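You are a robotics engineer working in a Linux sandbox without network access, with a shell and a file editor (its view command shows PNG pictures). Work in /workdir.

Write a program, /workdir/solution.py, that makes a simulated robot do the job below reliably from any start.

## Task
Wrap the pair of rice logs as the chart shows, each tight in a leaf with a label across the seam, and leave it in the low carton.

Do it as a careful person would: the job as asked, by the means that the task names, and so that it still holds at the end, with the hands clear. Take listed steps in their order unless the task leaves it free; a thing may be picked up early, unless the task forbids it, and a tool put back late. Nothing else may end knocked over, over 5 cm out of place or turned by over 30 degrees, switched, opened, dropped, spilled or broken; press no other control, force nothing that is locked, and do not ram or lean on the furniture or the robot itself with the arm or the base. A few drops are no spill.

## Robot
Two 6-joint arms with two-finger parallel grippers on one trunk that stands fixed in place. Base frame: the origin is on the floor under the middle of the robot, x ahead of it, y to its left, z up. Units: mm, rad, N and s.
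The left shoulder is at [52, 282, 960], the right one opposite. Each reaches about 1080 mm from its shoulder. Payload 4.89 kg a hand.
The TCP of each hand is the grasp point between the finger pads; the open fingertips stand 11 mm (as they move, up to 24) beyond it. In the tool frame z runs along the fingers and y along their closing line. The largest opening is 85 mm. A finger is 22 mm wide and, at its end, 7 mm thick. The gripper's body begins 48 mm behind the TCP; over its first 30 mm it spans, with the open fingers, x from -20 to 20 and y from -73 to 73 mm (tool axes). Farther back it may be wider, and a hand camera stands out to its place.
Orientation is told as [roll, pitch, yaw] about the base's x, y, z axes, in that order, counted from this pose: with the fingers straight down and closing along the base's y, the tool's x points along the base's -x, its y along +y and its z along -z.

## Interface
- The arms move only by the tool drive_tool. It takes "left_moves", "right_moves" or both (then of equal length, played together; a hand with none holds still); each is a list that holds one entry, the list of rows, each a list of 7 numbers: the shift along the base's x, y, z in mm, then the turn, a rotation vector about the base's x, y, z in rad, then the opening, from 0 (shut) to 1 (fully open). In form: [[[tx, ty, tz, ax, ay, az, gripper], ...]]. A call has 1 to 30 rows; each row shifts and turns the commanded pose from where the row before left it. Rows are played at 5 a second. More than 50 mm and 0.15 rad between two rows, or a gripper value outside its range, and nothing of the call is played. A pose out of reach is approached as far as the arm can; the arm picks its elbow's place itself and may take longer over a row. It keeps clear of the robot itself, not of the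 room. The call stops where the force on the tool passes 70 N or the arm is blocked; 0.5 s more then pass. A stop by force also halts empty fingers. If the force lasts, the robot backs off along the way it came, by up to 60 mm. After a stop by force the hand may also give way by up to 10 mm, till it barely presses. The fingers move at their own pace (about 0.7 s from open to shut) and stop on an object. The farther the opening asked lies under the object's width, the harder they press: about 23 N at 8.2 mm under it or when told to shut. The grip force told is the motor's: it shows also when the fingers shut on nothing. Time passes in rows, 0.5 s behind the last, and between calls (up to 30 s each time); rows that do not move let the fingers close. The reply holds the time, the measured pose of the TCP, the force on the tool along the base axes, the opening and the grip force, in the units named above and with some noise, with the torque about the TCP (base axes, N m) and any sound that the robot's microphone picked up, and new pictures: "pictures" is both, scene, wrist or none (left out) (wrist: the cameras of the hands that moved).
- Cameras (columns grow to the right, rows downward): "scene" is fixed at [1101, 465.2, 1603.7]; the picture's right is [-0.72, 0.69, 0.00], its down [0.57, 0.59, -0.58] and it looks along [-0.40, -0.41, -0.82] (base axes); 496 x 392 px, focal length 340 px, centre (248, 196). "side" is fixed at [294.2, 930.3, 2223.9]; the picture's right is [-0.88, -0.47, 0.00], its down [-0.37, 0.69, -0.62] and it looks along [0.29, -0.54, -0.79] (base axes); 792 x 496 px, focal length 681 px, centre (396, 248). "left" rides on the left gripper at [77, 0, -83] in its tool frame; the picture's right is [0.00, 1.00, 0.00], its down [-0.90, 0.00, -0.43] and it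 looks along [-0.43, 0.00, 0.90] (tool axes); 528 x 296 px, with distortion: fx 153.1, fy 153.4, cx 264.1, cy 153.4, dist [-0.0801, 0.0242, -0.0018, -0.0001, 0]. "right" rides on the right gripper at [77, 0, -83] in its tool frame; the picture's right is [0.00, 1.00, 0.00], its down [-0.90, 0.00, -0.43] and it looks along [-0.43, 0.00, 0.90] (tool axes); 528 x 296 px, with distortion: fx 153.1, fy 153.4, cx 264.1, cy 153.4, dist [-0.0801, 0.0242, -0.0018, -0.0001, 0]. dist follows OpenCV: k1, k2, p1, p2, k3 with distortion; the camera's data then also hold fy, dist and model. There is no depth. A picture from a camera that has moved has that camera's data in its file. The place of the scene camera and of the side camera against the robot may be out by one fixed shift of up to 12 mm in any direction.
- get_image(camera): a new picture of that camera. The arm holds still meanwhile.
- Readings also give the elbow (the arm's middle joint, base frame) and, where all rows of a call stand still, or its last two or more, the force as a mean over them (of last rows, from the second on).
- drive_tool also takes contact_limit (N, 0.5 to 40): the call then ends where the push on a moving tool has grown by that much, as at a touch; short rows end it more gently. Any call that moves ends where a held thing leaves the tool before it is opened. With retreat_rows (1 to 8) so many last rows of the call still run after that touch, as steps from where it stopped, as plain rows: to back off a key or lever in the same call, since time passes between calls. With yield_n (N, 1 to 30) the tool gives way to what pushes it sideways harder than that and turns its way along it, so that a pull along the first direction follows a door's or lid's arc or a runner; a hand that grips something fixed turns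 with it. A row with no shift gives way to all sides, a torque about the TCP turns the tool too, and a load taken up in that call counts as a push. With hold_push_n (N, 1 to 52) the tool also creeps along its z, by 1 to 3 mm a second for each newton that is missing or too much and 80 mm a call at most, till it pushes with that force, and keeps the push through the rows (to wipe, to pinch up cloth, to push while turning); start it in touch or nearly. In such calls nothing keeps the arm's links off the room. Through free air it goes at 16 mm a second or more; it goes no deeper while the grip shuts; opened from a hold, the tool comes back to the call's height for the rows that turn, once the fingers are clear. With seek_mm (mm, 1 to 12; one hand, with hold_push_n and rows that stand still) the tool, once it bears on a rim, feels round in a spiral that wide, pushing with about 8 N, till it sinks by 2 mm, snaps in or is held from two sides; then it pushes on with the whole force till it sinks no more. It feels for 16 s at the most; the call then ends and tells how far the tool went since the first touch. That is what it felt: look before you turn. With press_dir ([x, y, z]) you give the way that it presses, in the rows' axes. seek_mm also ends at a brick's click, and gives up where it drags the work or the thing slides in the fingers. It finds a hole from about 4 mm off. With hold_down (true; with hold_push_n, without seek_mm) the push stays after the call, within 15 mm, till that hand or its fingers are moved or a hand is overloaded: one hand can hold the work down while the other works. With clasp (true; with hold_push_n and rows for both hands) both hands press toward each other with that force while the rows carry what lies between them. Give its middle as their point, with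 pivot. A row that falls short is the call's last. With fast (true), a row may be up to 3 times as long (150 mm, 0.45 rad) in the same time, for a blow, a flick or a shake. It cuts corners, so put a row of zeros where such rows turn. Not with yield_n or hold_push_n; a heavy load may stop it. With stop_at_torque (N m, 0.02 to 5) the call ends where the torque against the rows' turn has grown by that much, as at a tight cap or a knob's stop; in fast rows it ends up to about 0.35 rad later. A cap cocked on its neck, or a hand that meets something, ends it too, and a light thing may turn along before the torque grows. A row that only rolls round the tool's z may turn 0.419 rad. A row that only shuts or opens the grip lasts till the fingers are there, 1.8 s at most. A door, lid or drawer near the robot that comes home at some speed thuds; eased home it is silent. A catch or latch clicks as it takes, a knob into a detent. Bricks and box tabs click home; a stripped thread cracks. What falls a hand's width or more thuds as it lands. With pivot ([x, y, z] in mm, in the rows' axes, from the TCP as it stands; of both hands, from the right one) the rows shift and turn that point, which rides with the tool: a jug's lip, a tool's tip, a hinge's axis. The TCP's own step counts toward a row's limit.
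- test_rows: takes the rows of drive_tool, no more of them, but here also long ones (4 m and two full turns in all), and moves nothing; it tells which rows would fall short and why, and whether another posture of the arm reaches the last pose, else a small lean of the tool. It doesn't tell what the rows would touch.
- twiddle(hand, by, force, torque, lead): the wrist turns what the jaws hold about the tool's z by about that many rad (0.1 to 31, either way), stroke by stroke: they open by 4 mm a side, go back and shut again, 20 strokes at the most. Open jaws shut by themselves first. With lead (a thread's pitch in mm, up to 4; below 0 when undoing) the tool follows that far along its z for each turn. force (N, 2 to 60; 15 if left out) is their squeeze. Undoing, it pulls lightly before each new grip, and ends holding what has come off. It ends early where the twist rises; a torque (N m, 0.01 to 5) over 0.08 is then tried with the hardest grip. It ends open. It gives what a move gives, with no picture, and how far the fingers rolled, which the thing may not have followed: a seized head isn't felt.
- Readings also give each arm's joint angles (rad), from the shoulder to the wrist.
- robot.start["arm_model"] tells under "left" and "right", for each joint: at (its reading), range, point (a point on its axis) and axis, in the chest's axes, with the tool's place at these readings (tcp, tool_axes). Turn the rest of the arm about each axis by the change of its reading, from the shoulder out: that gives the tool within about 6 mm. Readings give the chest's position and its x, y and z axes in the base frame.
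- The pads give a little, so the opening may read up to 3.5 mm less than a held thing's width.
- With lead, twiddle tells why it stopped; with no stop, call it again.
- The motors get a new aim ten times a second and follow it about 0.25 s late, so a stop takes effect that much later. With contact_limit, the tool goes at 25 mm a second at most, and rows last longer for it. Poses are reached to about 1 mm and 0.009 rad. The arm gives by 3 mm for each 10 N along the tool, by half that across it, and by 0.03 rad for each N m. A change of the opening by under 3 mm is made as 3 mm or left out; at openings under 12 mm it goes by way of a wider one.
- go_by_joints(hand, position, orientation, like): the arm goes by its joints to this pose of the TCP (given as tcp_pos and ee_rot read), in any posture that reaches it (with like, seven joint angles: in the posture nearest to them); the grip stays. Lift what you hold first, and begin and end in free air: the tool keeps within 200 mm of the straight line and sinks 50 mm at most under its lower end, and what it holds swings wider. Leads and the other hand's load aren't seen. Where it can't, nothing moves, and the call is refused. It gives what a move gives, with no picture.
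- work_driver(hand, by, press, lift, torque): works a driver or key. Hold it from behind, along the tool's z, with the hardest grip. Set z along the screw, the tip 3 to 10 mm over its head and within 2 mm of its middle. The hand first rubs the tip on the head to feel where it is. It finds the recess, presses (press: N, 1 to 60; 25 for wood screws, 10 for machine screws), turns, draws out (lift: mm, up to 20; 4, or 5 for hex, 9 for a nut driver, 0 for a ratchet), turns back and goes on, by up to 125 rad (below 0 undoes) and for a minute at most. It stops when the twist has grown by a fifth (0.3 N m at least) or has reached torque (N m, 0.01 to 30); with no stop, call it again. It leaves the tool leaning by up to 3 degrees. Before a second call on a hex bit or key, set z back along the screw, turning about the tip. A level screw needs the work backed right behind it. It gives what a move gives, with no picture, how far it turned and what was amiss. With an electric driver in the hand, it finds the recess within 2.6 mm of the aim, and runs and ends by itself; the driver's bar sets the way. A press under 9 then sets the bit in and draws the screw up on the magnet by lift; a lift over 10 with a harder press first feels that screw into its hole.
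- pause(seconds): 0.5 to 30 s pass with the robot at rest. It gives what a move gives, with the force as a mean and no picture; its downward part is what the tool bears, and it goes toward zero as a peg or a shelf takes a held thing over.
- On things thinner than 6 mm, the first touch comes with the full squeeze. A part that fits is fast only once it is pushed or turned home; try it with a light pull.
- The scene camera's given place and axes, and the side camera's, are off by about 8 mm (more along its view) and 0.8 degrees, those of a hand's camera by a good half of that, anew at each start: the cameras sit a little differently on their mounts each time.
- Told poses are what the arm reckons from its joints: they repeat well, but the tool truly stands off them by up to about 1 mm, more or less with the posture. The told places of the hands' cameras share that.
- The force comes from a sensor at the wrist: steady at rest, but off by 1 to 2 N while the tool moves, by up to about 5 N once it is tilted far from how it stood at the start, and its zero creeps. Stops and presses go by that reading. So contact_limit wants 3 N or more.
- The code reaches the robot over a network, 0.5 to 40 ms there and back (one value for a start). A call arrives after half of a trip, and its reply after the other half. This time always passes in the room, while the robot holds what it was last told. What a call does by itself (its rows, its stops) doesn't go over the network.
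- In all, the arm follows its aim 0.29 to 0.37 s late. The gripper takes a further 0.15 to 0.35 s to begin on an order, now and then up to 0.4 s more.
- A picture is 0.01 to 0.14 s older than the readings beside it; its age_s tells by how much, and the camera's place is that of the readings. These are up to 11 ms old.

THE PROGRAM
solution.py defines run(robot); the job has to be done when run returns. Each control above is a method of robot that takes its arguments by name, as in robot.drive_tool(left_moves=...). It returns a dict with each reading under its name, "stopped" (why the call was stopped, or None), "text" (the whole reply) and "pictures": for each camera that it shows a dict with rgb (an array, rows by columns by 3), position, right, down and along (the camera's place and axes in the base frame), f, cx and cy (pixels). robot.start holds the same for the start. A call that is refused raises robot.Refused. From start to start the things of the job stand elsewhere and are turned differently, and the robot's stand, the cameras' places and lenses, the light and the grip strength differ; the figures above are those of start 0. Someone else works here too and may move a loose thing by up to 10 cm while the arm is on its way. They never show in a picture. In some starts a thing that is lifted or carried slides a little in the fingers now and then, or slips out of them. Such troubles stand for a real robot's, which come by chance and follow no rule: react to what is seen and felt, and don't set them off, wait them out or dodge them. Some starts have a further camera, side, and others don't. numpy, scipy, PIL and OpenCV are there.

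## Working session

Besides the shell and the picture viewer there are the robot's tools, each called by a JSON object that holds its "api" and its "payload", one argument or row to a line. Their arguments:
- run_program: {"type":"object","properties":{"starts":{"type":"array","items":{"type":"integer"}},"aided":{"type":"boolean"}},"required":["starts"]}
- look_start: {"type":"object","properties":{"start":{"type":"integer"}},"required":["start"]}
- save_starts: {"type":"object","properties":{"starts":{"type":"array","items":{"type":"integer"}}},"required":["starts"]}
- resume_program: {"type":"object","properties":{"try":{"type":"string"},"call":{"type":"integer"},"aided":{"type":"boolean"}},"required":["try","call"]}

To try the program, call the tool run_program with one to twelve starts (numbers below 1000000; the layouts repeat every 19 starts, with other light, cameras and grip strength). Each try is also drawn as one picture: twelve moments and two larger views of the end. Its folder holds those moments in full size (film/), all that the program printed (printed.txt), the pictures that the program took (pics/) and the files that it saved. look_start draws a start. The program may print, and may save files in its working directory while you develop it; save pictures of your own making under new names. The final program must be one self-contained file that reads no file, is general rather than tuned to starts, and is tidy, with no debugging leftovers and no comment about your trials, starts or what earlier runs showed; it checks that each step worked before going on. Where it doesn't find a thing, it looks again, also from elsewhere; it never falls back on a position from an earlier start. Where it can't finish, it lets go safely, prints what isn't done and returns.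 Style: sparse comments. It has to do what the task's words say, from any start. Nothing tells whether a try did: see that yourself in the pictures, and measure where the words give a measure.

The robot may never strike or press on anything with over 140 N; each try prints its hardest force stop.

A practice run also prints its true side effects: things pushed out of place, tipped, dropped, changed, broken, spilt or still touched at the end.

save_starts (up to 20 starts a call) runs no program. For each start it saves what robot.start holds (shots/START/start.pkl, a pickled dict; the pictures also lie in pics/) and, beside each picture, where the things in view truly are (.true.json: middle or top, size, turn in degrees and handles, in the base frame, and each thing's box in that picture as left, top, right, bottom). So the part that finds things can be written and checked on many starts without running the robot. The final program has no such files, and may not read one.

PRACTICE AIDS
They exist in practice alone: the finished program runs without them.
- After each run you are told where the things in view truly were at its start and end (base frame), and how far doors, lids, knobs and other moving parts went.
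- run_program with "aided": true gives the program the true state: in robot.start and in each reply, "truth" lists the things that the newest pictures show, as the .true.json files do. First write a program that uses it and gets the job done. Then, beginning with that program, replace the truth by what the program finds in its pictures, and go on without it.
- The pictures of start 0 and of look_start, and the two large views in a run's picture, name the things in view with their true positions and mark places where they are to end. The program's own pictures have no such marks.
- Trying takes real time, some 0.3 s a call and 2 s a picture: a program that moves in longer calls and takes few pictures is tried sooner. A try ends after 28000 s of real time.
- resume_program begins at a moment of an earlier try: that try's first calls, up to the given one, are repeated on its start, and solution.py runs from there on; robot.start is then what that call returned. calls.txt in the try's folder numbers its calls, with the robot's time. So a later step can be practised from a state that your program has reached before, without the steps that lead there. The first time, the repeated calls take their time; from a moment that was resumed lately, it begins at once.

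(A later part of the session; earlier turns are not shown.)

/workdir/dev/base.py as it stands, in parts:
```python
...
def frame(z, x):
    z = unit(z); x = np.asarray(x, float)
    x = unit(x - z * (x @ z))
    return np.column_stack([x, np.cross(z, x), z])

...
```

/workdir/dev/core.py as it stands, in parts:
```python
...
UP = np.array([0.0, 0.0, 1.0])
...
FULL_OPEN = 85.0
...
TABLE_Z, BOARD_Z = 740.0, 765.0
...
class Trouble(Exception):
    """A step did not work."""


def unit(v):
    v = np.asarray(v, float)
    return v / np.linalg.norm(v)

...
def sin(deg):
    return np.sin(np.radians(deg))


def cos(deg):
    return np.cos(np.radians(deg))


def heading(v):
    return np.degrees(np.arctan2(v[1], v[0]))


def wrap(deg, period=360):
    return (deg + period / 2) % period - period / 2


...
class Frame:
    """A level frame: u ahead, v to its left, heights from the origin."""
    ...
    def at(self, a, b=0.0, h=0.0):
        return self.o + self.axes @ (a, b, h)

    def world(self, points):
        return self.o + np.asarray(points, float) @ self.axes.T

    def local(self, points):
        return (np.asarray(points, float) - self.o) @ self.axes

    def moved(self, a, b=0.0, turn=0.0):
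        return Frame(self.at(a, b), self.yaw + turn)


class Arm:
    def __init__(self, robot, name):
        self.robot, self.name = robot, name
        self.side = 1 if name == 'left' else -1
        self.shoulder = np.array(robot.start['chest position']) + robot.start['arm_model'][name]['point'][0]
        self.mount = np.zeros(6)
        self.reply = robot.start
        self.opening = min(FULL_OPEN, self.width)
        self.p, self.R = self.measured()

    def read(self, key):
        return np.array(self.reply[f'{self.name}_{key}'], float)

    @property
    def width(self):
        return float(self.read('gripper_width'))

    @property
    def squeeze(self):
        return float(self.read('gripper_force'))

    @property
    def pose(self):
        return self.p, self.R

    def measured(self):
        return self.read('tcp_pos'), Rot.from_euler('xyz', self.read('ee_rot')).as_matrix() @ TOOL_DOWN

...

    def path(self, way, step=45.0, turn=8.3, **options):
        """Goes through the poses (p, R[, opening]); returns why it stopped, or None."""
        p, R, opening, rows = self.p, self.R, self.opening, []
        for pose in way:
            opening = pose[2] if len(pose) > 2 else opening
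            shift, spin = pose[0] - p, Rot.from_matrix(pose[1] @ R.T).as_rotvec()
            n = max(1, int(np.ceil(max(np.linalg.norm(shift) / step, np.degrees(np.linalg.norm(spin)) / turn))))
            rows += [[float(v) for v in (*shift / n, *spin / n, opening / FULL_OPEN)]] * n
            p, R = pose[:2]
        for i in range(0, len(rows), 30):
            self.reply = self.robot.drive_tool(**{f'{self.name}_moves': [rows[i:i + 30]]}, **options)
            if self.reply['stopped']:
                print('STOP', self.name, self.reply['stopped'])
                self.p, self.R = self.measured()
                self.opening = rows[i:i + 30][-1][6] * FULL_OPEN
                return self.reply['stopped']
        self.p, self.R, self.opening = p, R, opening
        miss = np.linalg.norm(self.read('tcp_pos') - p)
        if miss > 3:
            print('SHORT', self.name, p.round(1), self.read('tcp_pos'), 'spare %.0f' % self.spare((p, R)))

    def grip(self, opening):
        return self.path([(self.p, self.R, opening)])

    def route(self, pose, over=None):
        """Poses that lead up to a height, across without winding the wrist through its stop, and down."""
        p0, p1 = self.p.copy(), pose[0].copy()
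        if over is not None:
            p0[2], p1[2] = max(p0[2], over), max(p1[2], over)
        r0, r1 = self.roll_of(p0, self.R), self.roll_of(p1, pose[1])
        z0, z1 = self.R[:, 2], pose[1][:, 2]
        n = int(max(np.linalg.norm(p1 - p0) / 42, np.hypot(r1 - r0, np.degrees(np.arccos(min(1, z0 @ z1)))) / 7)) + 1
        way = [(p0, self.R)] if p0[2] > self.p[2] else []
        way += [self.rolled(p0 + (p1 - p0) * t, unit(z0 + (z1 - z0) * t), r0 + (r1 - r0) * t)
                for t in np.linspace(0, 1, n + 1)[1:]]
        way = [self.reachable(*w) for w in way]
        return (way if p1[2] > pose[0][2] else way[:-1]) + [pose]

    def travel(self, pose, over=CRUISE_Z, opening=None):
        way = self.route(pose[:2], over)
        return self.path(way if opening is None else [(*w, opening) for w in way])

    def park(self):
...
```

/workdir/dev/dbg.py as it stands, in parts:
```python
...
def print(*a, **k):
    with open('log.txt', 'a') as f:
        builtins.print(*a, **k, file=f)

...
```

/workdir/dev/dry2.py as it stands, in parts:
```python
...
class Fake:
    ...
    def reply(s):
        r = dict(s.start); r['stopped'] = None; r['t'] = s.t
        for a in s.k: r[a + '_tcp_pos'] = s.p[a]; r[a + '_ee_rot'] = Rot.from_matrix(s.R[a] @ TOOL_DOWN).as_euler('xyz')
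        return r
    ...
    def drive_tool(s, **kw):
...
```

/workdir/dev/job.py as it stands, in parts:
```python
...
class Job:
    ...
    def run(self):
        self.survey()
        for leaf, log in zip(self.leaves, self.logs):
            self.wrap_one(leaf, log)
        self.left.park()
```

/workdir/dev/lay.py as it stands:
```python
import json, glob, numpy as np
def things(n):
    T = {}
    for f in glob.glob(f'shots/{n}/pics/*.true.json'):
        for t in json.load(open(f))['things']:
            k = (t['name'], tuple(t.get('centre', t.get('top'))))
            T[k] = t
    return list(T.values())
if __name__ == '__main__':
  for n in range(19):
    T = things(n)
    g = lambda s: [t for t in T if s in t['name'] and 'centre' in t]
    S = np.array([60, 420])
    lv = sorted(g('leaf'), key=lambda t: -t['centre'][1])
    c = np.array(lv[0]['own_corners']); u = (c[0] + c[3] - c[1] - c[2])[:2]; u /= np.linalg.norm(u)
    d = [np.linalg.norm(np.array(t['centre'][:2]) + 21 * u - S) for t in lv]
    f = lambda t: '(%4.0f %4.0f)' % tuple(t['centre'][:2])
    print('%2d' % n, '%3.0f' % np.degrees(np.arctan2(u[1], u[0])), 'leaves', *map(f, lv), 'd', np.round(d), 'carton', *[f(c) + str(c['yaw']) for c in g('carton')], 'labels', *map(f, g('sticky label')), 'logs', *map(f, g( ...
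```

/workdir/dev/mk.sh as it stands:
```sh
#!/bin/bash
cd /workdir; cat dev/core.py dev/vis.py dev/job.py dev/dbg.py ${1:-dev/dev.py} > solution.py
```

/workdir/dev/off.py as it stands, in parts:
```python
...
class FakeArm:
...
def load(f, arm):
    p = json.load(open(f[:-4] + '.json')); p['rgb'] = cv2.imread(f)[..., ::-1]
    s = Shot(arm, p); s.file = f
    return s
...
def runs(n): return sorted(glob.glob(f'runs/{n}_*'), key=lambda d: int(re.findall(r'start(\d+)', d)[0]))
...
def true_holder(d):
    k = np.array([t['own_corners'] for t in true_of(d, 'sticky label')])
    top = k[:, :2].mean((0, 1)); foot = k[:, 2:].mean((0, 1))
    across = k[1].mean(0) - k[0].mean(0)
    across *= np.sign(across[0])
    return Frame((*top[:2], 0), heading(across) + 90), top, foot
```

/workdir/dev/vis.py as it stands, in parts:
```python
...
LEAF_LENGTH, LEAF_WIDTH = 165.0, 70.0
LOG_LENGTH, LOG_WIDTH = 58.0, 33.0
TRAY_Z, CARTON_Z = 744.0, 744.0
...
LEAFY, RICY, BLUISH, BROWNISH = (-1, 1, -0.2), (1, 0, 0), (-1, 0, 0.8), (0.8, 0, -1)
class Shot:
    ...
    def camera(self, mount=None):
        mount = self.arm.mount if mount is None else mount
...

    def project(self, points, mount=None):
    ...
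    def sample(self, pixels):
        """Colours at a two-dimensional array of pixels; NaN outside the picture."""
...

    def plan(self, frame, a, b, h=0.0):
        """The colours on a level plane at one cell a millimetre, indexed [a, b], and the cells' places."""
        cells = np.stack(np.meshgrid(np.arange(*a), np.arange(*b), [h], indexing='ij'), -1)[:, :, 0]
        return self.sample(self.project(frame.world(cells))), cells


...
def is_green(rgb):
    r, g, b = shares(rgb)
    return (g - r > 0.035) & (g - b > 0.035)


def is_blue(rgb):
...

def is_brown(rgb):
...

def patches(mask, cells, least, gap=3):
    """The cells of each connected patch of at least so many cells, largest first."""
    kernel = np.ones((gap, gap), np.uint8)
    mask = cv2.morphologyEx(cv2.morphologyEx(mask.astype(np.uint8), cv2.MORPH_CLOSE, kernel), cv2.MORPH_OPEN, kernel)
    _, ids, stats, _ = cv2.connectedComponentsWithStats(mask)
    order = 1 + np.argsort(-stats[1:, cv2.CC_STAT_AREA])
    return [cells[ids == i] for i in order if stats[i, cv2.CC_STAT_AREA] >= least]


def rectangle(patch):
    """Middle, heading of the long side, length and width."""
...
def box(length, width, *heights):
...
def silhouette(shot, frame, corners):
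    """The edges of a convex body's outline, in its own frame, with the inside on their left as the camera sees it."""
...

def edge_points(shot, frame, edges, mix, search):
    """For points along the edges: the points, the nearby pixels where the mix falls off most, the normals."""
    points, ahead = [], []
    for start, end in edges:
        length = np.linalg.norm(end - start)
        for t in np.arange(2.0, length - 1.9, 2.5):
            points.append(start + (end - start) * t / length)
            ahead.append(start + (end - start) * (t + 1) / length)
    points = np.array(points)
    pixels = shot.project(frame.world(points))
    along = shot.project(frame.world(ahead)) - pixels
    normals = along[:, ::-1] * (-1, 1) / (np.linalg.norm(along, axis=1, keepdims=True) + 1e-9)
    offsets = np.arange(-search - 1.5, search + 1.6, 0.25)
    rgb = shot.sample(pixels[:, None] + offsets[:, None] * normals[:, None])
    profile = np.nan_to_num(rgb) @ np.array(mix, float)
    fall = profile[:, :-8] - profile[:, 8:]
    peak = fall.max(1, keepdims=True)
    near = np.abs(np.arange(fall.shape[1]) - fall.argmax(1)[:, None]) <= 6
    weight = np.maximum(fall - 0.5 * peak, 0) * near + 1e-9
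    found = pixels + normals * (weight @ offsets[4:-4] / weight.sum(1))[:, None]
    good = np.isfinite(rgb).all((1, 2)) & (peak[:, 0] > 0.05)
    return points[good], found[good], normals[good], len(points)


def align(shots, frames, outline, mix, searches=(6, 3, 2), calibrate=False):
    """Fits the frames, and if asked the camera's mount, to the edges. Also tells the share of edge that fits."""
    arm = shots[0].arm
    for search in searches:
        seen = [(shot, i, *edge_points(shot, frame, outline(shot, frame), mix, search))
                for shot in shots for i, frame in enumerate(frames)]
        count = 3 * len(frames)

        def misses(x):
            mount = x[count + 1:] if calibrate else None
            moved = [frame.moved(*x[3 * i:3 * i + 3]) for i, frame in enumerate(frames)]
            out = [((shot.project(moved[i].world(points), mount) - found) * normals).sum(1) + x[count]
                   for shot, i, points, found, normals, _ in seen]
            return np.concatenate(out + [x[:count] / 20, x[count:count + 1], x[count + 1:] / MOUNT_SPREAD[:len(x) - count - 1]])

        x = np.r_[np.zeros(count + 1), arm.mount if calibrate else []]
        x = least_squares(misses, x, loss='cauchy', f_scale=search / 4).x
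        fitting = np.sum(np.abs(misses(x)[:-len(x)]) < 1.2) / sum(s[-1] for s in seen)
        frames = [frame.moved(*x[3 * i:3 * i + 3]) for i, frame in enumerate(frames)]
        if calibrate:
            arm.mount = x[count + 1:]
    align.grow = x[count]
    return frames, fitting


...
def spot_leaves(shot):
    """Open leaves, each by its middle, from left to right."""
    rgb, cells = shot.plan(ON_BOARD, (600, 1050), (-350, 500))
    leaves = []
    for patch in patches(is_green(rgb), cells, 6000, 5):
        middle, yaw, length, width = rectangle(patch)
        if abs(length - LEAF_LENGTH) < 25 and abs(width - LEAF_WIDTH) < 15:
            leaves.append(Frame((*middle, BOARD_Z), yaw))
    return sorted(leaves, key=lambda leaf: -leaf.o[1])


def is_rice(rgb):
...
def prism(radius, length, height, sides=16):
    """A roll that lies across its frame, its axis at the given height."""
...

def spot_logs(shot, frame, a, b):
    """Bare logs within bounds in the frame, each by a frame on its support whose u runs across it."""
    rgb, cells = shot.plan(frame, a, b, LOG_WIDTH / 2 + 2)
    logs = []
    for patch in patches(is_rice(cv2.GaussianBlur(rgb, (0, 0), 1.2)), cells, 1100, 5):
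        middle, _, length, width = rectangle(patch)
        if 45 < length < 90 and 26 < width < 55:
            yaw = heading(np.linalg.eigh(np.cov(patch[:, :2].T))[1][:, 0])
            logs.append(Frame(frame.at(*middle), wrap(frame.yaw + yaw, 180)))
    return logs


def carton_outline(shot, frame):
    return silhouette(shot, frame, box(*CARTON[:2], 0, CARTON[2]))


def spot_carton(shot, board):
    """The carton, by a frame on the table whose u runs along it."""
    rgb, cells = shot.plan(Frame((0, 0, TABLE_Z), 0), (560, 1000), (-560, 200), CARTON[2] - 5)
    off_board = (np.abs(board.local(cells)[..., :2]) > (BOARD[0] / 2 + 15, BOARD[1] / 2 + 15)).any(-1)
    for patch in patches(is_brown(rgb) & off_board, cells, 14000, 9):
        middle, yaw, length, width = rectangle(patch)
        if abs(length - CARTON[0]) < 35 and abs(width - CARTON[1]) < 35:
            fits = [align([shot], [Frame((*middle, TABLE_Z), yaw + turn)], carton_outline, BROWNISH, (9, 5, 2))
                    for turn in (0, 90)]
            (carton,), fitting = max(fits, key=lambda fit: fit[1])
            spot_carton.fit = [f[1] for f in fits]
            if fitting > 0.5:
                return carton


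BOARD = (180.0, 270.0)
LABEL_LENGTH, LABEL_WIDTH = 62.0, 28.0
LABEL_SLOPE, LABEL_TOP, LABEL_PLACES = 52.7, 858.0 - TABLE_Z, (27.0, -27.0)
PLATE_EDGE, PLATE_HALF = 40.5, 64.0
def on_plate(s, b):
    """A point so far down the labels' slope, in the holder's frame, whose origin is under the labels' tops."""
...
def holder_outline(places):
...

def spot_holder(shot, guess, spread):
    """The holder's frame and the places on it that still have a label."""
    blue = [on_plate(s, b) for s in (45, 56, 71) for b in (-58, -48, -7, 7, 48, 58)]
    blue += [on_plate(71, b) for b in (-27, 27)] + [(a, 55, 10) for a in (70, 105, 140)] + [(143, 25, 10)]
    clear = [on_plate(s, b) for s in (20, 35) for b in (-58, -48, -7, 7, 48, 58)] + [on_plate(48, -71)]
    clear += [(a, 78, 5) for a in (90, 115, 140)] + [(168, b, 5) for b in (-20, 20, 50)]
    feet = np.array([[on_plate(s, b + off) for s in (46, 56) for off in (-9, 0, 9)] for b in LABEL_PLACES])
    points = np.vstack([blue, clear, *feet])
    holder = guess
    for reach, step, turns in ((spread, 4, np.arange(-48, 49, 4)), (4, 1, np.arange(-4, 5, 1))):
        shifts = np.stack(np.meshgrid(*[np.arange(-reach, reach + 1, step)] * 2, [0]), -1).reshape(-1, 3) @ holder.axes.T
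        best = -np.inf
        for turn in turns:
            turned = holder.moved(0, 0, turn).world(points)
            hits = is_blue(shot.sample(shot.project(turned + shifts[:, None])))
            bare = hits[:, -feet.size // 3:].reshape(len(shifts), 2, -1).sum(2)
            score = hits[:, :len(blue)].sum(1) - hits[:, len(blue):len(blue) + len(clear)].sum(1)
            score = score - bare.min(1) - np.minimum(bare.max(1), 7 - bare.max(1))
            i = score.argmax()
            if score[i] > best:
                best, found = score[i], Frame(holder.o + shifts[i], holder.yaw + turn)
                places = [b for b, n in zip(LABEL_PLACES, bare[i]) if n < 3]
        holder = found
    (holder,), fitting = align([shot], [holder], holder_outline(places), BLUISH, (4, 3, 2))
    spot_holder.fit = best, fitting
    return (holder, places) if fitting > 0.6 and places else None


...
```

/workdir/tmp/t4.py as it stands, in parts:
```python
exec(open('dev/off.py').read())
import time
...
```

```bash
cd /workdir && cp -r dev tmp/dev_v1 && python3 - <<'E'
import re
s=open('dev/vis.py').read()
i=s.index('def spot_holder(shot')
s=s[:i]+'''def spot_holder(shot, guess):
    """The holder's frame and the places on it that still have a label."""
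    blue = [on_plate(s, b) for s in (45, 56, 71) for b in (-58, -48, -7, 7, 48, 58)]
    blue += [on_plate(71, b) for b in (-27, 27)] + [(a, 55, 10) for a in (70, 105, 140)] + [(143, 25, 10)]
    clear = [on_plate(s, b) for s in (20, 35) for b in (-58, -48, -7, 7, 48, 58)] + [on_plate(48, -71)]
    clear += [(a, 78, 5) for a in (90, 115, 140)] + [(168, b, 5) for b in (-20, 20, 50)]
    feet = np.array([[on_plate(s, b + off) for s in (46, 56) for off in (-9, 0, 9)] for b in LABEL_PLACES])

    def score(hits):
        bare = hits[:, -12:].reshape(-1, 2, 6).sum(2)
        body = hits[:, :len(blue)].sum(1) - hits[:, len(blue):-12].sum(1)
        return body - bare.min(1) - np.minimum(bare.max(1), 7 - bare.max(1))

    marks = np.vstack([blue, clear, *feet])
    holder, _ = search(shot, guess, lambda frame: marks, lambda rgb: score(is_blue(rgb)), 48, 48)
    places = [b for b, n in zip(LABEL_PLACES, is_blue(shot.colours(holder.world(feet))).sum(1)) if n < 3]
    (holder,), fitting = align([shot], [holder], holder_outline(places), BLUISH, (4, 3, 2))
    return (holder, places) if fitting > 0.55 and places else None


ROLL_RADIUS = 18.2


def rear_outline(shot, frame, grow=0.0):
    """A roll's outline without its front, where the leaf's tail may lie."""
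    edges = silhouette(shot, frame, prism(ROLL_RADIUS + 0.3 + grow, LEAF_WIDTH + 2 * grow, 17.8))
    return [(p, q) for p, q in edges if p[0] + q[0] < 1.2 * ROLL_RADIUS]


def roll_outline(shot, frame):
    return silhouette(shot, frame, prism(ROLL_RADIUS + 0.3, LEAF_WIDTH, 17.8))


def spread(edges, count):
    """So many points, evenly along the edges."""
    starts, ends = np.array(edges).swapaxes(0, 1)
    lengths = np.linalg.norm(ends - starts, axis=1)
    along = (np.arange(count) + 0.5) / count * lengths.sum()
    i = np.searchsorted(lengths.cumsum(), along)
    return ends[i] + (starts - ends)[i] * ((lengths.cumsum()[i] - along) / lengths[i])[:, None]


def spot_roll(shot, guess, reach=28, turns=16):
    """The roll near the guess, by a frame on its support whose u runs across it."""
    def marks(frame):
        return np.vstack([spread(rear_outline(shot, frame, grow), 30) for grow in (-3.5, 3.5)])

    def score(rgb):
        green = is_green(rgb)
        return green[:, :30].mean(1) - green[:, 30:].mean(1)

    roll, best = search(shot, guess, marks, score, reach, turns)
    outline = rear_outline if tail_of(shot, roll) > 24 else roll_outline
    (roll,), fitting = align([shot], [roll], outline, LEAFY, (5, 3, 2))
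    spot_roll.fit = best, fitting
    return roll if best > 0.5 and fitting > 0.35 else None


def tail_of(shot, roll):
    """How far the leaf reaches ahead of the roll's middle."""
    leaf = is_green(shot.plan(roll, (12, 90), (-29, -17))[0]).mean(1) > 0.5
    return 12 + np.argmin(np.r_[leaf, False])


def label_turn(shot, roll):
    """How far the label's middle has gone past the roll's top, in degrees."""
    turns = np.arange(-66, 67, 3)
    rgb = shot.colours(roll.world([[(ROLL_RADIUS * sin(t), b, ROLL_RADIUS * (1 + cos(t))) for b in range(-8, 9, 2)]
                                   for t in turns]))
    covered = turns[is_green(rgb).mean(1) < 0.5]
    if len(covered) < 3:
        return 180.0
    if len(covered) > len(turns) - 3:
        return 0.0
    return float(np.sign(covered.mean()) * (66 + 93 - 3 * len(covered)))


def label_outline(shot, frame):
    ring = np.array([(25, 14, 1.5), (0, 14, 0.3), (0, -14, 0.3), (25, -14, 1.5)], float)
    return list(zip(ring, ring[1:]))


def spot_label(shot, guess):
    """The free end of the label that lies on the board near the guess."""
    marks = np.array([(a, b, 0.5) for a in (3, 12, 22) for b in (-11, 0, 11)]
                     + [(-3, b, 0) for b in (-10, 0, 10)] + [(a, b, 0) for a in (3, 12, 22) for b in (-17, 17)])

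    def score(rgb):
        pale = ~is_brown(rgb) & ~is_green(rgb) & (rgb[..., 2] > 0.25)
        return pale[:, :9].mean(1) - pale[:, 9:].mean(1)

    label, best = search(shot, guess, lambda frame: marks, score, 16, 20)
    (label,), fitting = align([shot], [label], label_outline, (0, 0, 1), (4, 3, 2))
    spot_label.fit = best, fitting
    return label if best > 0.7 and fitting > 0.5 else None
'''
s=s.replace('''    def plan(self, frame''','''    def colours(self, points):
        return self.sample(self.project(points))

    def plan(self, frame''').replace("return self.sample(self.project(frame.world(cells))), cells","return self.colours(frame.world(cells)), cells")
s=s.replace('''def edge_points(''','''def search(shot, guess, marks, score, reach, turns):
    """The frame near the guess at whose marks the colours score best, and that score."""
    for step in (4, 1):
        shifts = np.stack(np.meshgrid(*[np.arange(-reach, reach + 1, step)] * 2, [0]), -1).reshape(-1, 3) @ guess.axes.T
        tries = []
        for turn in range(-turns, turns + 1, step):
            turned = guess.moved(0, 0, turn)
            scores = score(shot.colours(turned.world(marks(turned)) + shifts[:, None]))
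            tries.append((scores.max() - abs(turn) * 1e-4, Frame(guess.o + shifts[scores.argmax()], turned.yaw)))
        best, guess = max(tries, key=lambda pair: pair[0])
        reach = turns = 4
    return guess, best


def edge_points(''')
s=s.replace("def edge_points(shot, frame, edges, mix, search):","def edge_points(shot, frame, edges, mix, span):").replace("np.arange(-search - 1.5, search + 1.6, 0.25)","np.arange(-span - 1.5, span + 1.6, 0.25)")
s=s.replace("mix, searches=(6, 3, 2)","mix, spans=(6, 3, 2)").replace("for search in searches:","for span in spans:").replace("outline(shot, frame), mix, search))","outline(shot, frame), mix, span))").replace("f_scale=search / 4","f_scale=span / 4")
open('dev/vis.py','w').write(s)
E
cat >> dev/off.py <<'E'
def taken(d):
    """(tag, shot, truth, lane) for each picture of a dev run."""
    fs = sorted((f for f in glob.glob(d + '/pics/*.png') if '/000_' not in f), key=lambda f: int(f.split('/')[-1].split('_')[0]))
    for line, f in zip(open(d + '/shots.txt'), fs):
        tag, name, mount, T, lane = json.loads(line)[:5]
        arm = FakeArm(name); arm.mount = np.array(mount)
        yield tag, load(f, arm), T, lane and Frame(lane[:3], lane[3])
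def nearest(T, name, p):
    return min((t for t in T if name in t['name']), key=lambda t: np.linalg.norm(np.array(t['centre']) - p), default=None)
E
cat > tmp/t1.py <<'E'
exec(open('dev/off.py').read())
import time
for d in runs('020'):
    for tag, shot, T, lane in taken(d):
        if tag != 'roll': continue
        log = nearest(T, 'log', lane.o); leaf = nearest(T, 'leaf', lane.o)
        c = lane.local(log['centre']); k = lane.local(leaf['own_corners'])
        t = time.time()
        r = spot_roll(shot, lane.moved(c[0] + 9, -6))
        s = '%s log %s leafb %.1f tail %.0f fit %.2f %.2f' % (shot.file[9:], c, k[:, 1].mean(), k[[0, 3], 0].mean() - c[0], *spot_roll.fit)
        if r: s += ' err %s yaw %.1f/%.1f tail %d turn %.0f' % ((lane.local(r.o) - c)[:2], r.yaw - lane.yaw, wrap(log['yaw'] - lane.yaw, 90), tail_of(shot, r), label_turn(shot, r))
        print(s.replace('/pics', '').replace('_left.png', '').replace('start', ''), '%.1fs' % (time.time() - t))
E
python3 tmp/t1.py
```

```text
209/062 log [-14.5   0.9  17. ] leafb 1.2 tail 44 fit 1.00 1.00 err [-1.1 -0.8] yaw -0.3/0.0 tail 44 turn 144 0.0s
209/072 log [ 0.5  0.9 18. ] leafb 1.3 tail 28 fit 1.00 1.00 err [ 1.5 -1.2] yaw 0.2/-2.0 tail 26 turn 141 0.0s
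209/082 log [19.6  0.3 18. ] leafb 1.3 tail 11 fit 1.00 0.94 err [-0.2 -1. ] yaw -0.4/0.0 tail 20 turn 138 0.0s
209/116 log [ 4.6  0.2 18. ] leafb 0.8 tail -12 fit 1.00 0.71 err [-1.3 -0. ] yaw -0.2/0.0 tail 21 turn 135 0.0s
209/125 log [18.6  1.2 18. ] leafb 1.4 tail -21 fit 1.00 0.69 err [ 0.1 -1.9] yaw -1.1/0.0 tail 18 turn -120 0.1s
209/134 log [33.6  1.2 18. ] leafb 1.3 tail -16 fit 0.73 0.70 err [ 0.  -0.1] yaw 0.6/-1.0 tail 20 turn -69 0.0s
210/067 log [-17.4  -1.5  18. ] leafb 0.1 tail 49 fit 1.00 0.84 err [-0.6  3.8] yaw -2.5/-1.0 tail 51 turn -141 0.0s
210/077 log [-0.8 -1.5 18. ] leafb -0.2 tail 30 fit 1.00 0.74 err [4.9 1.7] yaw 1.0/-2.0 tail 24 turn 144 0.1s
210/087 log [16.6 -1.1 18. ] leafb 0.2 tail 11 fit 1.00 0.86 err [0.4 0.8] yaw -0.6/0.0 tail 20 turn 138 0.0s
210/119 log [ 40.9 -46.   19. ] leafb -43.7 tail 17 fit 0.77 0.90 err [4.7 2.5] yaw 1.0/5.0 tail 24 turn 87 0.0s
211/064 log [-29.9  -2.6  17. ] leafb -2.9 tail 58 fit 0.53 0.49 err [33.   1.5] yaw 1.7/0.0 tail 23 turn 84 0.0s
216/064 log [-16.3  -0.6  18. ] leafb 3.1 tail 48 fit 0.93 0.88 err [-2.3  4.1] yaw 0.7/1.0 tail 50 turn -141 0.0s
216/074 log [-3.1 -1.  18. ] leafb 1.8 tail 32 fit 0.97 0.88 err [3. 2.] yaw 3.0/-18.0 tail 29 turn 129 0.0s
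216/084 log [17.  -0.5 18. ] leafb 2.5 tail 12 fit 1.00 0.79 err [-0.3  2. ] yaw 0.8/0.0 tail 20 turn 126 0.0s
216/119 log [-1.1 -0.7 18. ] leafb 1.7 tail -5 fit 1.00 0.91 err [0.3 3.7] yaw -0.1/0.0 tail 20 turn 138 0.0s
216/128 log [12.  -1.1 17. ] leafb 1.4 tail -18 fit 1.00 0.77 err [0.4 2.3] yaw 0.6/1.0 tail 19 turn -126 0.0s
216/137 log [25.  -0.5 18. ] leafb 2.0 tail -20 fit 0.77 0.72 err [-0.7  4.5] yaw 1.4/0.0 tail 20 turn -93 0.0s
218/062 log [-17.5  -1.2  17. ] leafb 0.2 tail 41 fit 1.00 0.94 err [-1.5  1.9] yaw 0.1/1.0 tail 43 turn 180 0.0s
218/072 log [-2.4 -0.6 18. ] leafb 0.4 tail 24 fit 1.00 0.77 err [ 2.6 -1.2] yaw 1.0/-5.0 tail 22 turn 129 0.0s
218/082 log [11.7 -0.1 18. ] leafb 0.4 tail 10 fit 1.00 0.83 err [ 1.8 -1.1] yaw 0.3/0.0 tail 20 turn 129 0.0s
218/117 log [-1.2 -1.4 18. ] leafb 0.1 tail -8 fit 1.00 0.94 err [0.5 0.5] yaw -0.1/0.0 tail 20 turn 126 0.0s
218/126 log [11.7 -0.1 18. ] leafb 0.3 tail -19 fit 1.00 0.74 err [ 2.1 -1.9] yaw -0.6/0.0 tail 19 turn -120 0.0s
218/135 log [25.1 -0.8 17. ] leafb 0.5 tail -17 fit 0.73 0.64 err [0.5 0.8] yaw 0.5/-42.0 tail 19 turn -84 0.1s
224/064 log [-17.5  -0.8  18. ] leafb -2.9 tail 48 fit 0.93 0.80 err [-3.5 -0.9] yaw -0.6/1.0 tail 50 turn -132 0.0s
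224/074 log [-3.5 -0.3 18. ] leafb -2.8 tail 30 fit 1.00 0.80 err [-0.4 -3.7] yaw 1.2/3.0 tail 28 turn 117 0.0s
224/084 log [13.5 -0.9 18. ] leafb -2.8 tail 12 fit 1.00 0.78 err [-1.2 -1.8] yaw 0.4/0.0 tail 20 turn 126 0.0s
224/119 log [-57.4   4.6  16. ] leafb -0.3 tail -9 fit 0.37 0.28 0.0s
```

```bash
cd /workdir && python3 dev/lay.py | cut -c1-200 && python3 - <<'E'
import json
L=[json.loads(l) for l in open('/workdir/runs/020_start209/shots.txt')]
for t in L[-1][3]:
    if 'log' in t['name'] or 'board' in t['name'] or 'tray' in t['name']: print(json.dumps(t)[:600])
E
```

```text
 0  -4 leaves ( 794  118) ( 785   -2) d [814. 858.] carton ( 732 -216)-65.0 labels ( 892 -253) ( 941 -277) logs ( 785  368) ( 855  371) chart (1075  243)
 1  -6 leaves ( 846   -6) ( 833 -125) d [913. 964.] carton ( 727 -326)-90.0 labels ( 908 -400) ( 957 -423) logs ( 768  198) ( 837  188) chart
 2   0 leaves ( 815   48) ( 816  -72) d [861. 920.] carton ( 735 -308)-106.0 labels ( 990 -289) (1044 -293) logs ( 811  266) ( 878  245) chart
 3 -12 leaves ( 810  235) ( 785  118) d [793. 806.] carton ( 723 -159)-96.0 labels ( 938 -150) ( 992 -156) logs ( 831  481) ( 895  453) chart
 4 -10 leaves ( 806   42) ( 786  -76) d [856. 898.] carton ( 740 -290)-78.0 labels ( 939 -348) ( 993 -351) logs ( 825  235) ( 895  241) chart
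 5  -4 leaves ( 829   77) ( 821  -43) d [862. 910.] carton ( 745 -313)-70.0 labels ( 889 -353) ( 940 -370) logs ( 801  337) ( 859  298) chart
 6  -6 leaves ( 813   70) ( 800  -49) d [850. 895.] carton ( 799 -318)-72.0 labels (1008 -241) (1057 -264) logs ( 736  302) ( 805  315) chart
 7  -7 leaves ( 805  191) ( 790   72) d [800. 829.] carton ( 764 -217)-103.0 labels ( 891 -197) ( 931 -234) logs ( 735  380) ( 802  402) chart
 8 -11 leaves ( 814   79) ( 792  -39) d [848. 884.] carton ( 773 -292)-54.0 labels (1023 -250) (1070 -275) logs ( 793  325) ( 858  301) chart
 9 -11 leaves ( 848  261) ( 825  143) d [825. 834.] carton ( 753  -65)-101.0 labels ( 903 -121) ( 950 -148) logs ( 745  469) ( 813  452) chart
10   7 leaves ( 836  236) ( 851  117) d [817. 866.] carton ( 764 -139)-90.0 labels ( 919 -151) ( 972 -162) logs ( 773  450) ( 843  460) chart
11 -13 leaves ( 810  190) ( 784   73) d [805. 823.] carton ( 787 -223)-104.0 labels ( 962 -196) (1012 -217) logs ( 747  406) ( 816  392) chart
12  12 leaves ( 794   76) ( 818  -41) d [828. 903.] carton ( 743 -251)-64.0 labels ( 910 -309) ( 959 -330) logs ( 711  286) ( 779  303) chart
13   4 leaves ( 781   51) ( 790  -68) d [828. 895.] carton ( 808 -331)-81.0 labels (1013 -251) (1061 -277) logs ( 735  311) ( 801  287) chart
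14  12 leaves ( 785   99) ( 810  -18) d [810. 884.] carton ( 736 -224)-89.0 labels ( 886 -259) ( 933 -285) logs ( 702  295) ( 772  293) chart
15   3 leaves ( 809  287) ( 815  167) d [781. 816.] carton ( 761  -61)-87.0 labels ( 886 -100) ( 930 -131) logs ( 750  493) ( 820  495) chart
16   7 leaves ( 816   67) ( 831  -52) d [852. 921.] carton ( 786 -337)-80.0 labels ( 933 -334) ( 987 -334) logs ( 845  281) ( 915  285) chart
17   1 leaves ( 795  139) ( 797   20) d [806. 857.] carton ( 806 -210)-85.0 labels ( 994 -167) (1037 -199) logs ( 850  381) ( 920  379) chart
18  -1 leaves ( 796  113) ( 795   -7) d [817. 868.] carton ( 756 -277)-128.0 labels ( 922 -238) ( 974 -255) logs ( 808  342) ( 878  345) chart
{"name": "sticky rice log", "centre": [784.0, 93.0, 783.0], "size": [33.0, 58.0, 33.0], "yaw": -95.0, "tilt": 83, "foot_top_z": [764.0, 801.0]}
{"name": "sticky rice log", "centre": [855.0, 371.0, 760.0], "size": [33.0, 58.0, 33.0], "yaw": 2.0, "tilt": 0, "foot_top_z": [744.0, 777.0]}
{"name": "wrapping board", "centre": [817.0, 56.0, 752.0], "size": [270.0, 180.0, 25.0], "yaw": -94.0, "tilt": 0, "foot_top_z": [740.0, 765.0]}
{"name": "small blue tray", "centre": [820.0, 370.0, 745.0], "size": [150.0, 170.0, 11.0], "yaw": -88.0, "tilt": 0, "foot_top_z": [740.0, 751.0]}
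```

```bash
cd /workdir && python3 - <<'E'
s=open('dev/core.py').read()
s=s.replace('''        return Frame(self.at(a, b), self.yaw + turn)
''','''        return Frame(self.at(a, b), self.yaw + turn)

    def toward(self, other, share):
        return Frame(self.o + (other.o - self.o) * share, self.yaw + wrap(other.yaw - self.yaw) * share)

    def facing(self, yaw, period=180):
        """The same thing's frame, turned by whole periods to face as near that way as it can."""
        return Frame(self.o, yaw + wrap(self.yaw - yaw, period))

    def distance(self, other):
        return np.linalg.norm((other.o - self.o)[:2])
''')
i=s.index('    def path(self'); j=s.index('    def route(self')
s=s[:i]+'''    def path(self, way, step=45.0, turn=8.3, **options):
        """Goes through the poses (p, R[, opening]) in rows of at most so many mm and degrees."""
        p, R, opening, rows = self.p, self.R, self.opening, []
        for pose in way:
            opening = pose[2] if len(pose) > 2 else opening
            shift, spin = pose[0] - p, Rot.from_matrix(pose[1] @ R.T).as_rotvec()
            n = max(1, int(np.ceil(max(np.linalg.norm(shift) / step, np.degrees(np.linalg.norm(spin)) / turn))))
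            rows += [[float(v) for v in (*shift / n, *spin / n, opening / FULL_OPEN)]] * n
            p, R = pose[:2]
        for i in range(0, len(rows), 30):
            self.reply = self.robot.drive_tool(**{f'{self.name}_moves': [rows[i:i + 30]]}, **options)
            self.opening = rows[i:i + 30][-1][6] * FULL_OPEN
            if self.reply['stopped']:
                self.p, self.R = self.measured()
                raise Stopped(self.reply['stopped'])
        self.p, self.R = p, R

    def feel(self, pose, limit, slack):
        """Goes to the pose gently; a touch may end the move only within the slack of it."""
        try:
            self.path([pose], step=5, contact_limit=limit)
        except Stopped:
            if np.linalg.norm(self.p - pose[0]) > slack:
                raise

    def grip(self, opening):
        self.path([(self.p, self.R, opening)])

    def clamp(self, opening, widest):
        self.grip(opening)
        if not self.holding or self.width > widest:
            raise Trouble(f'the {self.name} hand missed its grip')

'''+s[j:]
s=s.replace('''    @property
    def squeeze(self):
        return float(self.read('gripper_force'))
''','''    @property
    def holding(self):
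        return self.read('gripper_force') > 1.5 and self.width > 25
''')
s=s.replace('''    """A step did not work."""
''','''    """A step did not work."""


class Stopped(Trouble):
    """The robot ended a move early."""
''')
s=s.replace('''        return self.path(way if opening is None else [(*w, opening) for w in way])
''','''        self.path(way if opening is None else [(*w, opening) for w in way])
''')
open('dev/core.py','w').write(s)

s=open('dev/vis.py').read()
s=s.replace('''def patches(''','''def is_label(rgb):
    return ~is_green(rgb) & ~is_brown(rgb) & (rgb[..., 2] > 0.28)


def patches(''')
s=s.replace('''        pale = ~is_brown(rgb) & ~is_green(rgb) & (rgb[..., 2] > 0.25)
''','''        pale = is_label(rgb)
''')
i=s.index('def label_turn'); j=s.index('def label_outline')
s=s[:i]+'''def label_turn(shot, roll):
    """How far the label's middle has gone past the roll's top, in degrees."""
    turns = np.arange(-63, 73, 3)
    rgb = shot.colours(roll.world([[(ROLL_RADIUS * sin(t), b, ROLL_RADIUS * (1 + cos(t))) for b in range(-8, 9, 2)]
                                   for t in turns]))
    label, leaf = (turns[test(rgb).mean(1) > 0.5] for test in (is_label, is_green))
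    if len(label) < 3:
        return 180
    if len(leaf) < 2:
        return 0
    return label.max() - LABEL_ARC / 2 if leaf.mean() > label.mean() else label.min() + LABEL_ARC / 2


'''+s[j:]
s=s.replace("ROLL_RADIUS = 18.2\n","ROLL_RADIUS, LABEL_ARC = 18.2, 186.0\n")
s=s.replace("prism(ROLL_RADIUS + 0.3 + grow, LEAF_WIDTH + 2 * grow, 17.8)","prism(ROLL_RADIUS + grow, LEAF_WIDTH + 2 * grow, 17.8)")
s=s.replace("tail_of(shot, roll) > 24","tail_of(shot, roll) > 19")
s=s.replace("return roll if best > 0.5 and fitting > 0.35 else None","return roll if best > 0.55 and best + fitting > 1.0 else None")
# logs with their support, board
i=s.index('def spot_logs'); j=s.index('def carton_outline')
s=s[:i]+'''def spot_logs(shot, frame, a, b):
    """Bare logs within bounds in the frame, each by a frame on its support whose u runs across it."""
    rgb, cells = shot.plan(frame, a, b, LOG_WIDTH / 2 + 2)
    logs = []
    for patch in patches(is_rice(cv2.GaussianBlur(rgb, (0, 0), 1.2)), cells, 1100, 5):
        middle, _, length, width = rectangle(patch)
        if 45 < length < 90 and 26 < width < 55:
            yaw = heading(np.linalg.eigh(np.cov(patch[:, :2].T))[1][:, 0])
            logs.append(Frame(frame.at(*middle), wrap(frame.yaw + yaw, 180)))
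    return logs


def on_board(board, points, margin=0.0):
    return (np.abs(board.local(points)[..., :2]) < np.array(BOARD) / 2 - margin).all(-1)


def supported(shot, board, thing):
    """Slides a log or roll along the line of sight until it lies on the board, or else as low as the tray."""
    eye, middle = shot.camera()[0], thing.at(0, 0, ROLL_RADIUS)
    for z in (BOARD_Z, TRAY_Z):
        place = eye + (middle - eye) * (z + ROLL_RADIUS - eye[2]) / (middle[2] - eye[2]) - ROLL_RADIUS * UP
        if on_board(board, place):
            break
    return Frame(place, thing.yaw)


def spot_board(shot, guess):
    (board,), fitting = align([shot], [guess], lambda shot, frame: silhouette(shot, frame, box(*BOARD, 0, TABLE_Z - BOARD_Z)),
                              BROWNISH, (12, 6, 3, 2))
    spot_board.fit = fitting
    return board if fitting > 0.5 else None


'''+s[j:]
s=s.replace('''    off_board = (np.abs(board.local(cells)[..., :2]) > (BOARD[0] / 2 + 15, BOARD[1] / 2 + 15)).any(-1)
    for patch in patches(is_brown(rgb) & off_board,''','''    for patch in patches(is_brown(rgb) & ~on_board(board, cells, -15),''')
s=s.replace('''            leaves.append(Frame((*middle, BOARD_Z), yaw))
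''','''            leaves.append(Frame((*middle, BOARD_Z), yaw))
''')
open('dev/vis.py','w').write(s)
E
python3 tmp/t1.py | cut -c1-130
```

```text
209/062 log [-14.5   0.9  17. ] leafb 1.2 tail 44 fit 1.00 0.98 err [-1.2 -0.7] yaw -0.3/0.0 tail 44 turn 30 0.0s
209/072 log [ 0.5  0.9 18. ] leafb 1.3 tail 28 fit 1.00 1.00 err [ 1.4 -1.2] yaw 0.2/-2.0 tail 26 turn 30 0.0s
209/082 log [19.6  0.3 18. ] leafb 1.3 tail 11 fit 1.00 0.94 err [-0.2 -1. ] yaw -0.4/0.0 tail 20 turn 30 0.0s
209/116 log [ 4.6  0.2 18. ] leafb 0.8 tail -12 fit 1.00 0.72 err [-1.3 -0. ] yaw -0.2/0.0 tail 21 turn 30 0.0s
209/125 log [18.6  1.2 18. ] leafb 1.4 tail -21 fit 1.00 0.69 err [ 0.1 -1.9] yaw -1.1/0.0 tail 18 turn 30 0.1s
209/134 log [33.6  1.2 18. ] leafb 1.3 tail -16 fit 0.73 0.70 err [ 0.  -0.1] yaw 0.6/-1.0 tail 19 turn -21 0.0s
210/067 log [-17.4  -1.5  18. ] leafb 0.1 tail 49 fit 1.00 0.84 err [-0.6  3.9] yaw -2.5/-1.0 tail 51 turn -144 0.0s
210/077 log [-0.8 -1.5 18. ] leafb -0.2 tail 30 fit 1.00 0.76 err [4.9 1.8] yaw 0.9/-2.0 tail 24 turn 180 0.1s
210/087 log [16.6 -1.1 18. ] leafb 0.2 tail 11 fit 1.00 0.86 err [0.4 0.8] yaw -0.6/0.0 tail 20 turn 180 0.0s
210/119 log [ 40.9 -46.   19. ] leafb -43.7 tail 17 fit 0.87 0.90 err [4.5 2.6] yaw 1.0/5.0 tail 24 turn 99 0.0s
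211/064 log [-29.9  -2.6  17. ] leafb -2.9 tail 58 fit 0.53 0.08 0.1s
216/064 log [-16.3  -0.6  18. ] leafb 3.1 tail 48 fit 0.93 0.84 err [-2.4  4.2] yaw 0.6/1.0 tail 51 turn -144 0.0s
216/074 log [-3.1 -1.  18. ] leafb 1.8 tail 32 fit 0.97 0.90 err [2.9 2.1] yaw 3.0/-18.0 tail 29 turn 30 0.0s
216/084 log [17.  -0.5 18. ] leafb 2.5 tail 12 fit 1.00 0.80 err [-0.2  2. ] yaw 0.8/0.0 tail 20 turn 30 0.0s
216/119 log [-1.1 -0.7 18. ] leafb 1.7 tail -5 fit 1.00 0.91 err [0.3 3.7] yaw -0.1/0.0 tail 20 turn 30 0.0s
216/128 log [12.  -1.1 17. ] leafb 1.4 tail -18 fit 1.00 0.78 err [0.4 2.4] yaw 0.6/1.0 tail 20 turn 30 0.0s
216/137 log [25.  -0.5 18. ] leafb 2.0 tail -20 fit 0.77 0.72 err [-0.7  4.5] yaw 1.4/0.0 tail 20 turn -21 0.0s
218/062 log [-17.5  -1.2  17. ] leafb 0.2 tail 41 fit 1.00 0.94 err [-1.6  1.9] yaw 0.0/1.0 tail 43 turn 180 0.0s
218/072 log [-2.4 -0.6 18. ] leafb 0.4 tail 24 fit 1.00 0.94 err [ 1.2 -0.2] yaw 0.3/-5.0 tail 24 turn 30 0.0s
218/082 log [11.7 -0.1 18. ] leafb 0.4 tail 10 fit 1.00 1.00 err [ 2.5 -0. ] yaw 0.2/0.0 tail 19 turn 180 0.1s
218/117 log [-1.2 -1.4 18. ] leafb 0.1 tail -8 fit 1.00 0.94 err [0.5 0.4] yaw -0.2/0.0 tail 20 turn 30 0.0s
218/126 log [11.7 -0.1 18. ] leafb 0.3 tail -19 fit 1.00 0.74 err [ 2.1 -1.9] yaw -0.6/0.0 tail 19 turn 30 0.1s
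218/135 log [25.1 -0.8 17. ] leafb 0.5 tail -17 fit 0.73 0.64 err [0.5 0.8] yaw 0.5/-42.0 tail 19 turn -21 0.1s
224/064 log [-17.5  -0.8  18. ] leafb -2.9 tail 48 fit 0.97 0.80 err [-3.6 -0.8] yaw -0.7/1.0 tail 50 turn -141 0.0s
224/074 log [-3.5 -0.3 18. ] leafb -2.8 tail 30 fit 1.00 0.82 err [-0.5 -3.5] yaw 1.2/3.0 tail 28 turn 30 0.0s
224/084 log [13.5 -0.9 18. ] leafb -2.8 tail 12 fit 1.00 0.78 err [-1.2 -1.8] yaw 0.4/0.0 tail 20 turn -147 0.0s
224/119 log [-57.4   4.6  16. ] leafb -0.3 tail -9 fit 0.37 0.28 0.1s
```

```bash
cd /workdir && cat > tmp/t2.py <<'E'
exec(open('dev/off.py').read())
np.set_printoptions(precision=2)
for d in runs('020'):
    for tag, shot, T, lane in taken(d):
        if tag != 'roll' or shot.file[-12:-9] not in ('125','134','137','135','087','126') : continue
        c = lane.local(nearest(T, 'log', lane.o)['centre'])
        roll = spot_roll(shot, lane.moved(c[0]))
        turns = np.arange(-72, 73, 12)
        rgb = shot.colours(roll.world([[(ROLL_RADIUS * sin(t), b, ROLL_RADIUS * (1 + cos(t))) for b in range(-8, 9, 2)] for t in turns])).mean(1)
        print(shot.file[14:26], ' '.join('%2.0f,%2.0f,%2.0f' % tuple(np.minimum(v*100,99)) for v in rgb))
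E
python3 tmp/t2.py
```

```text
209/pics/125 76,73,74 64,64,63 37,41,33 35,41,29 38,44,32 44,50,38 40,47,34 40,46,34 41,47,35 41,47,35 42,47,35 41,42,33 35,33,24
209/pics/134 86,78,81 93,86,91 91,84,90 85,79,84 83,77,81 85,82,86 81,76,81 37,40,34 34,39,28 38,44,32 38,44,32 39,43,33 39,41,32
210/pics/087 55,58,45 51,57,43 49,55,41 49,56,41 44,51,36 39,45,32 38,44,31 35,41,29 30,35,24 29,33,23 28,32,21 30,32,21 33,33,22
216/pics/137 81,72,71 91,85,85 96,91,92 83,80,81 77,75,76 59,62,57 36,42,29 38,45,31 41,47,34 39,45,32 40,46,33 43,48,36 46,49,38
218/pics/126 86,82,83 71,70,69 38,41,33 38,43,31 40,46,34 44,51,38 42,48,35 42,48,35 42,48,35 43,49,36 43,48,35 45,47,36 37,36,27
218/pics/135 80,74,74 88,82,85 84,78,83 83,76,80 87,84,88 81,77,80 36,41,31 36,42,29 38,44,31 44,50,36 40,46,32 41,45,33 44,46,35
```

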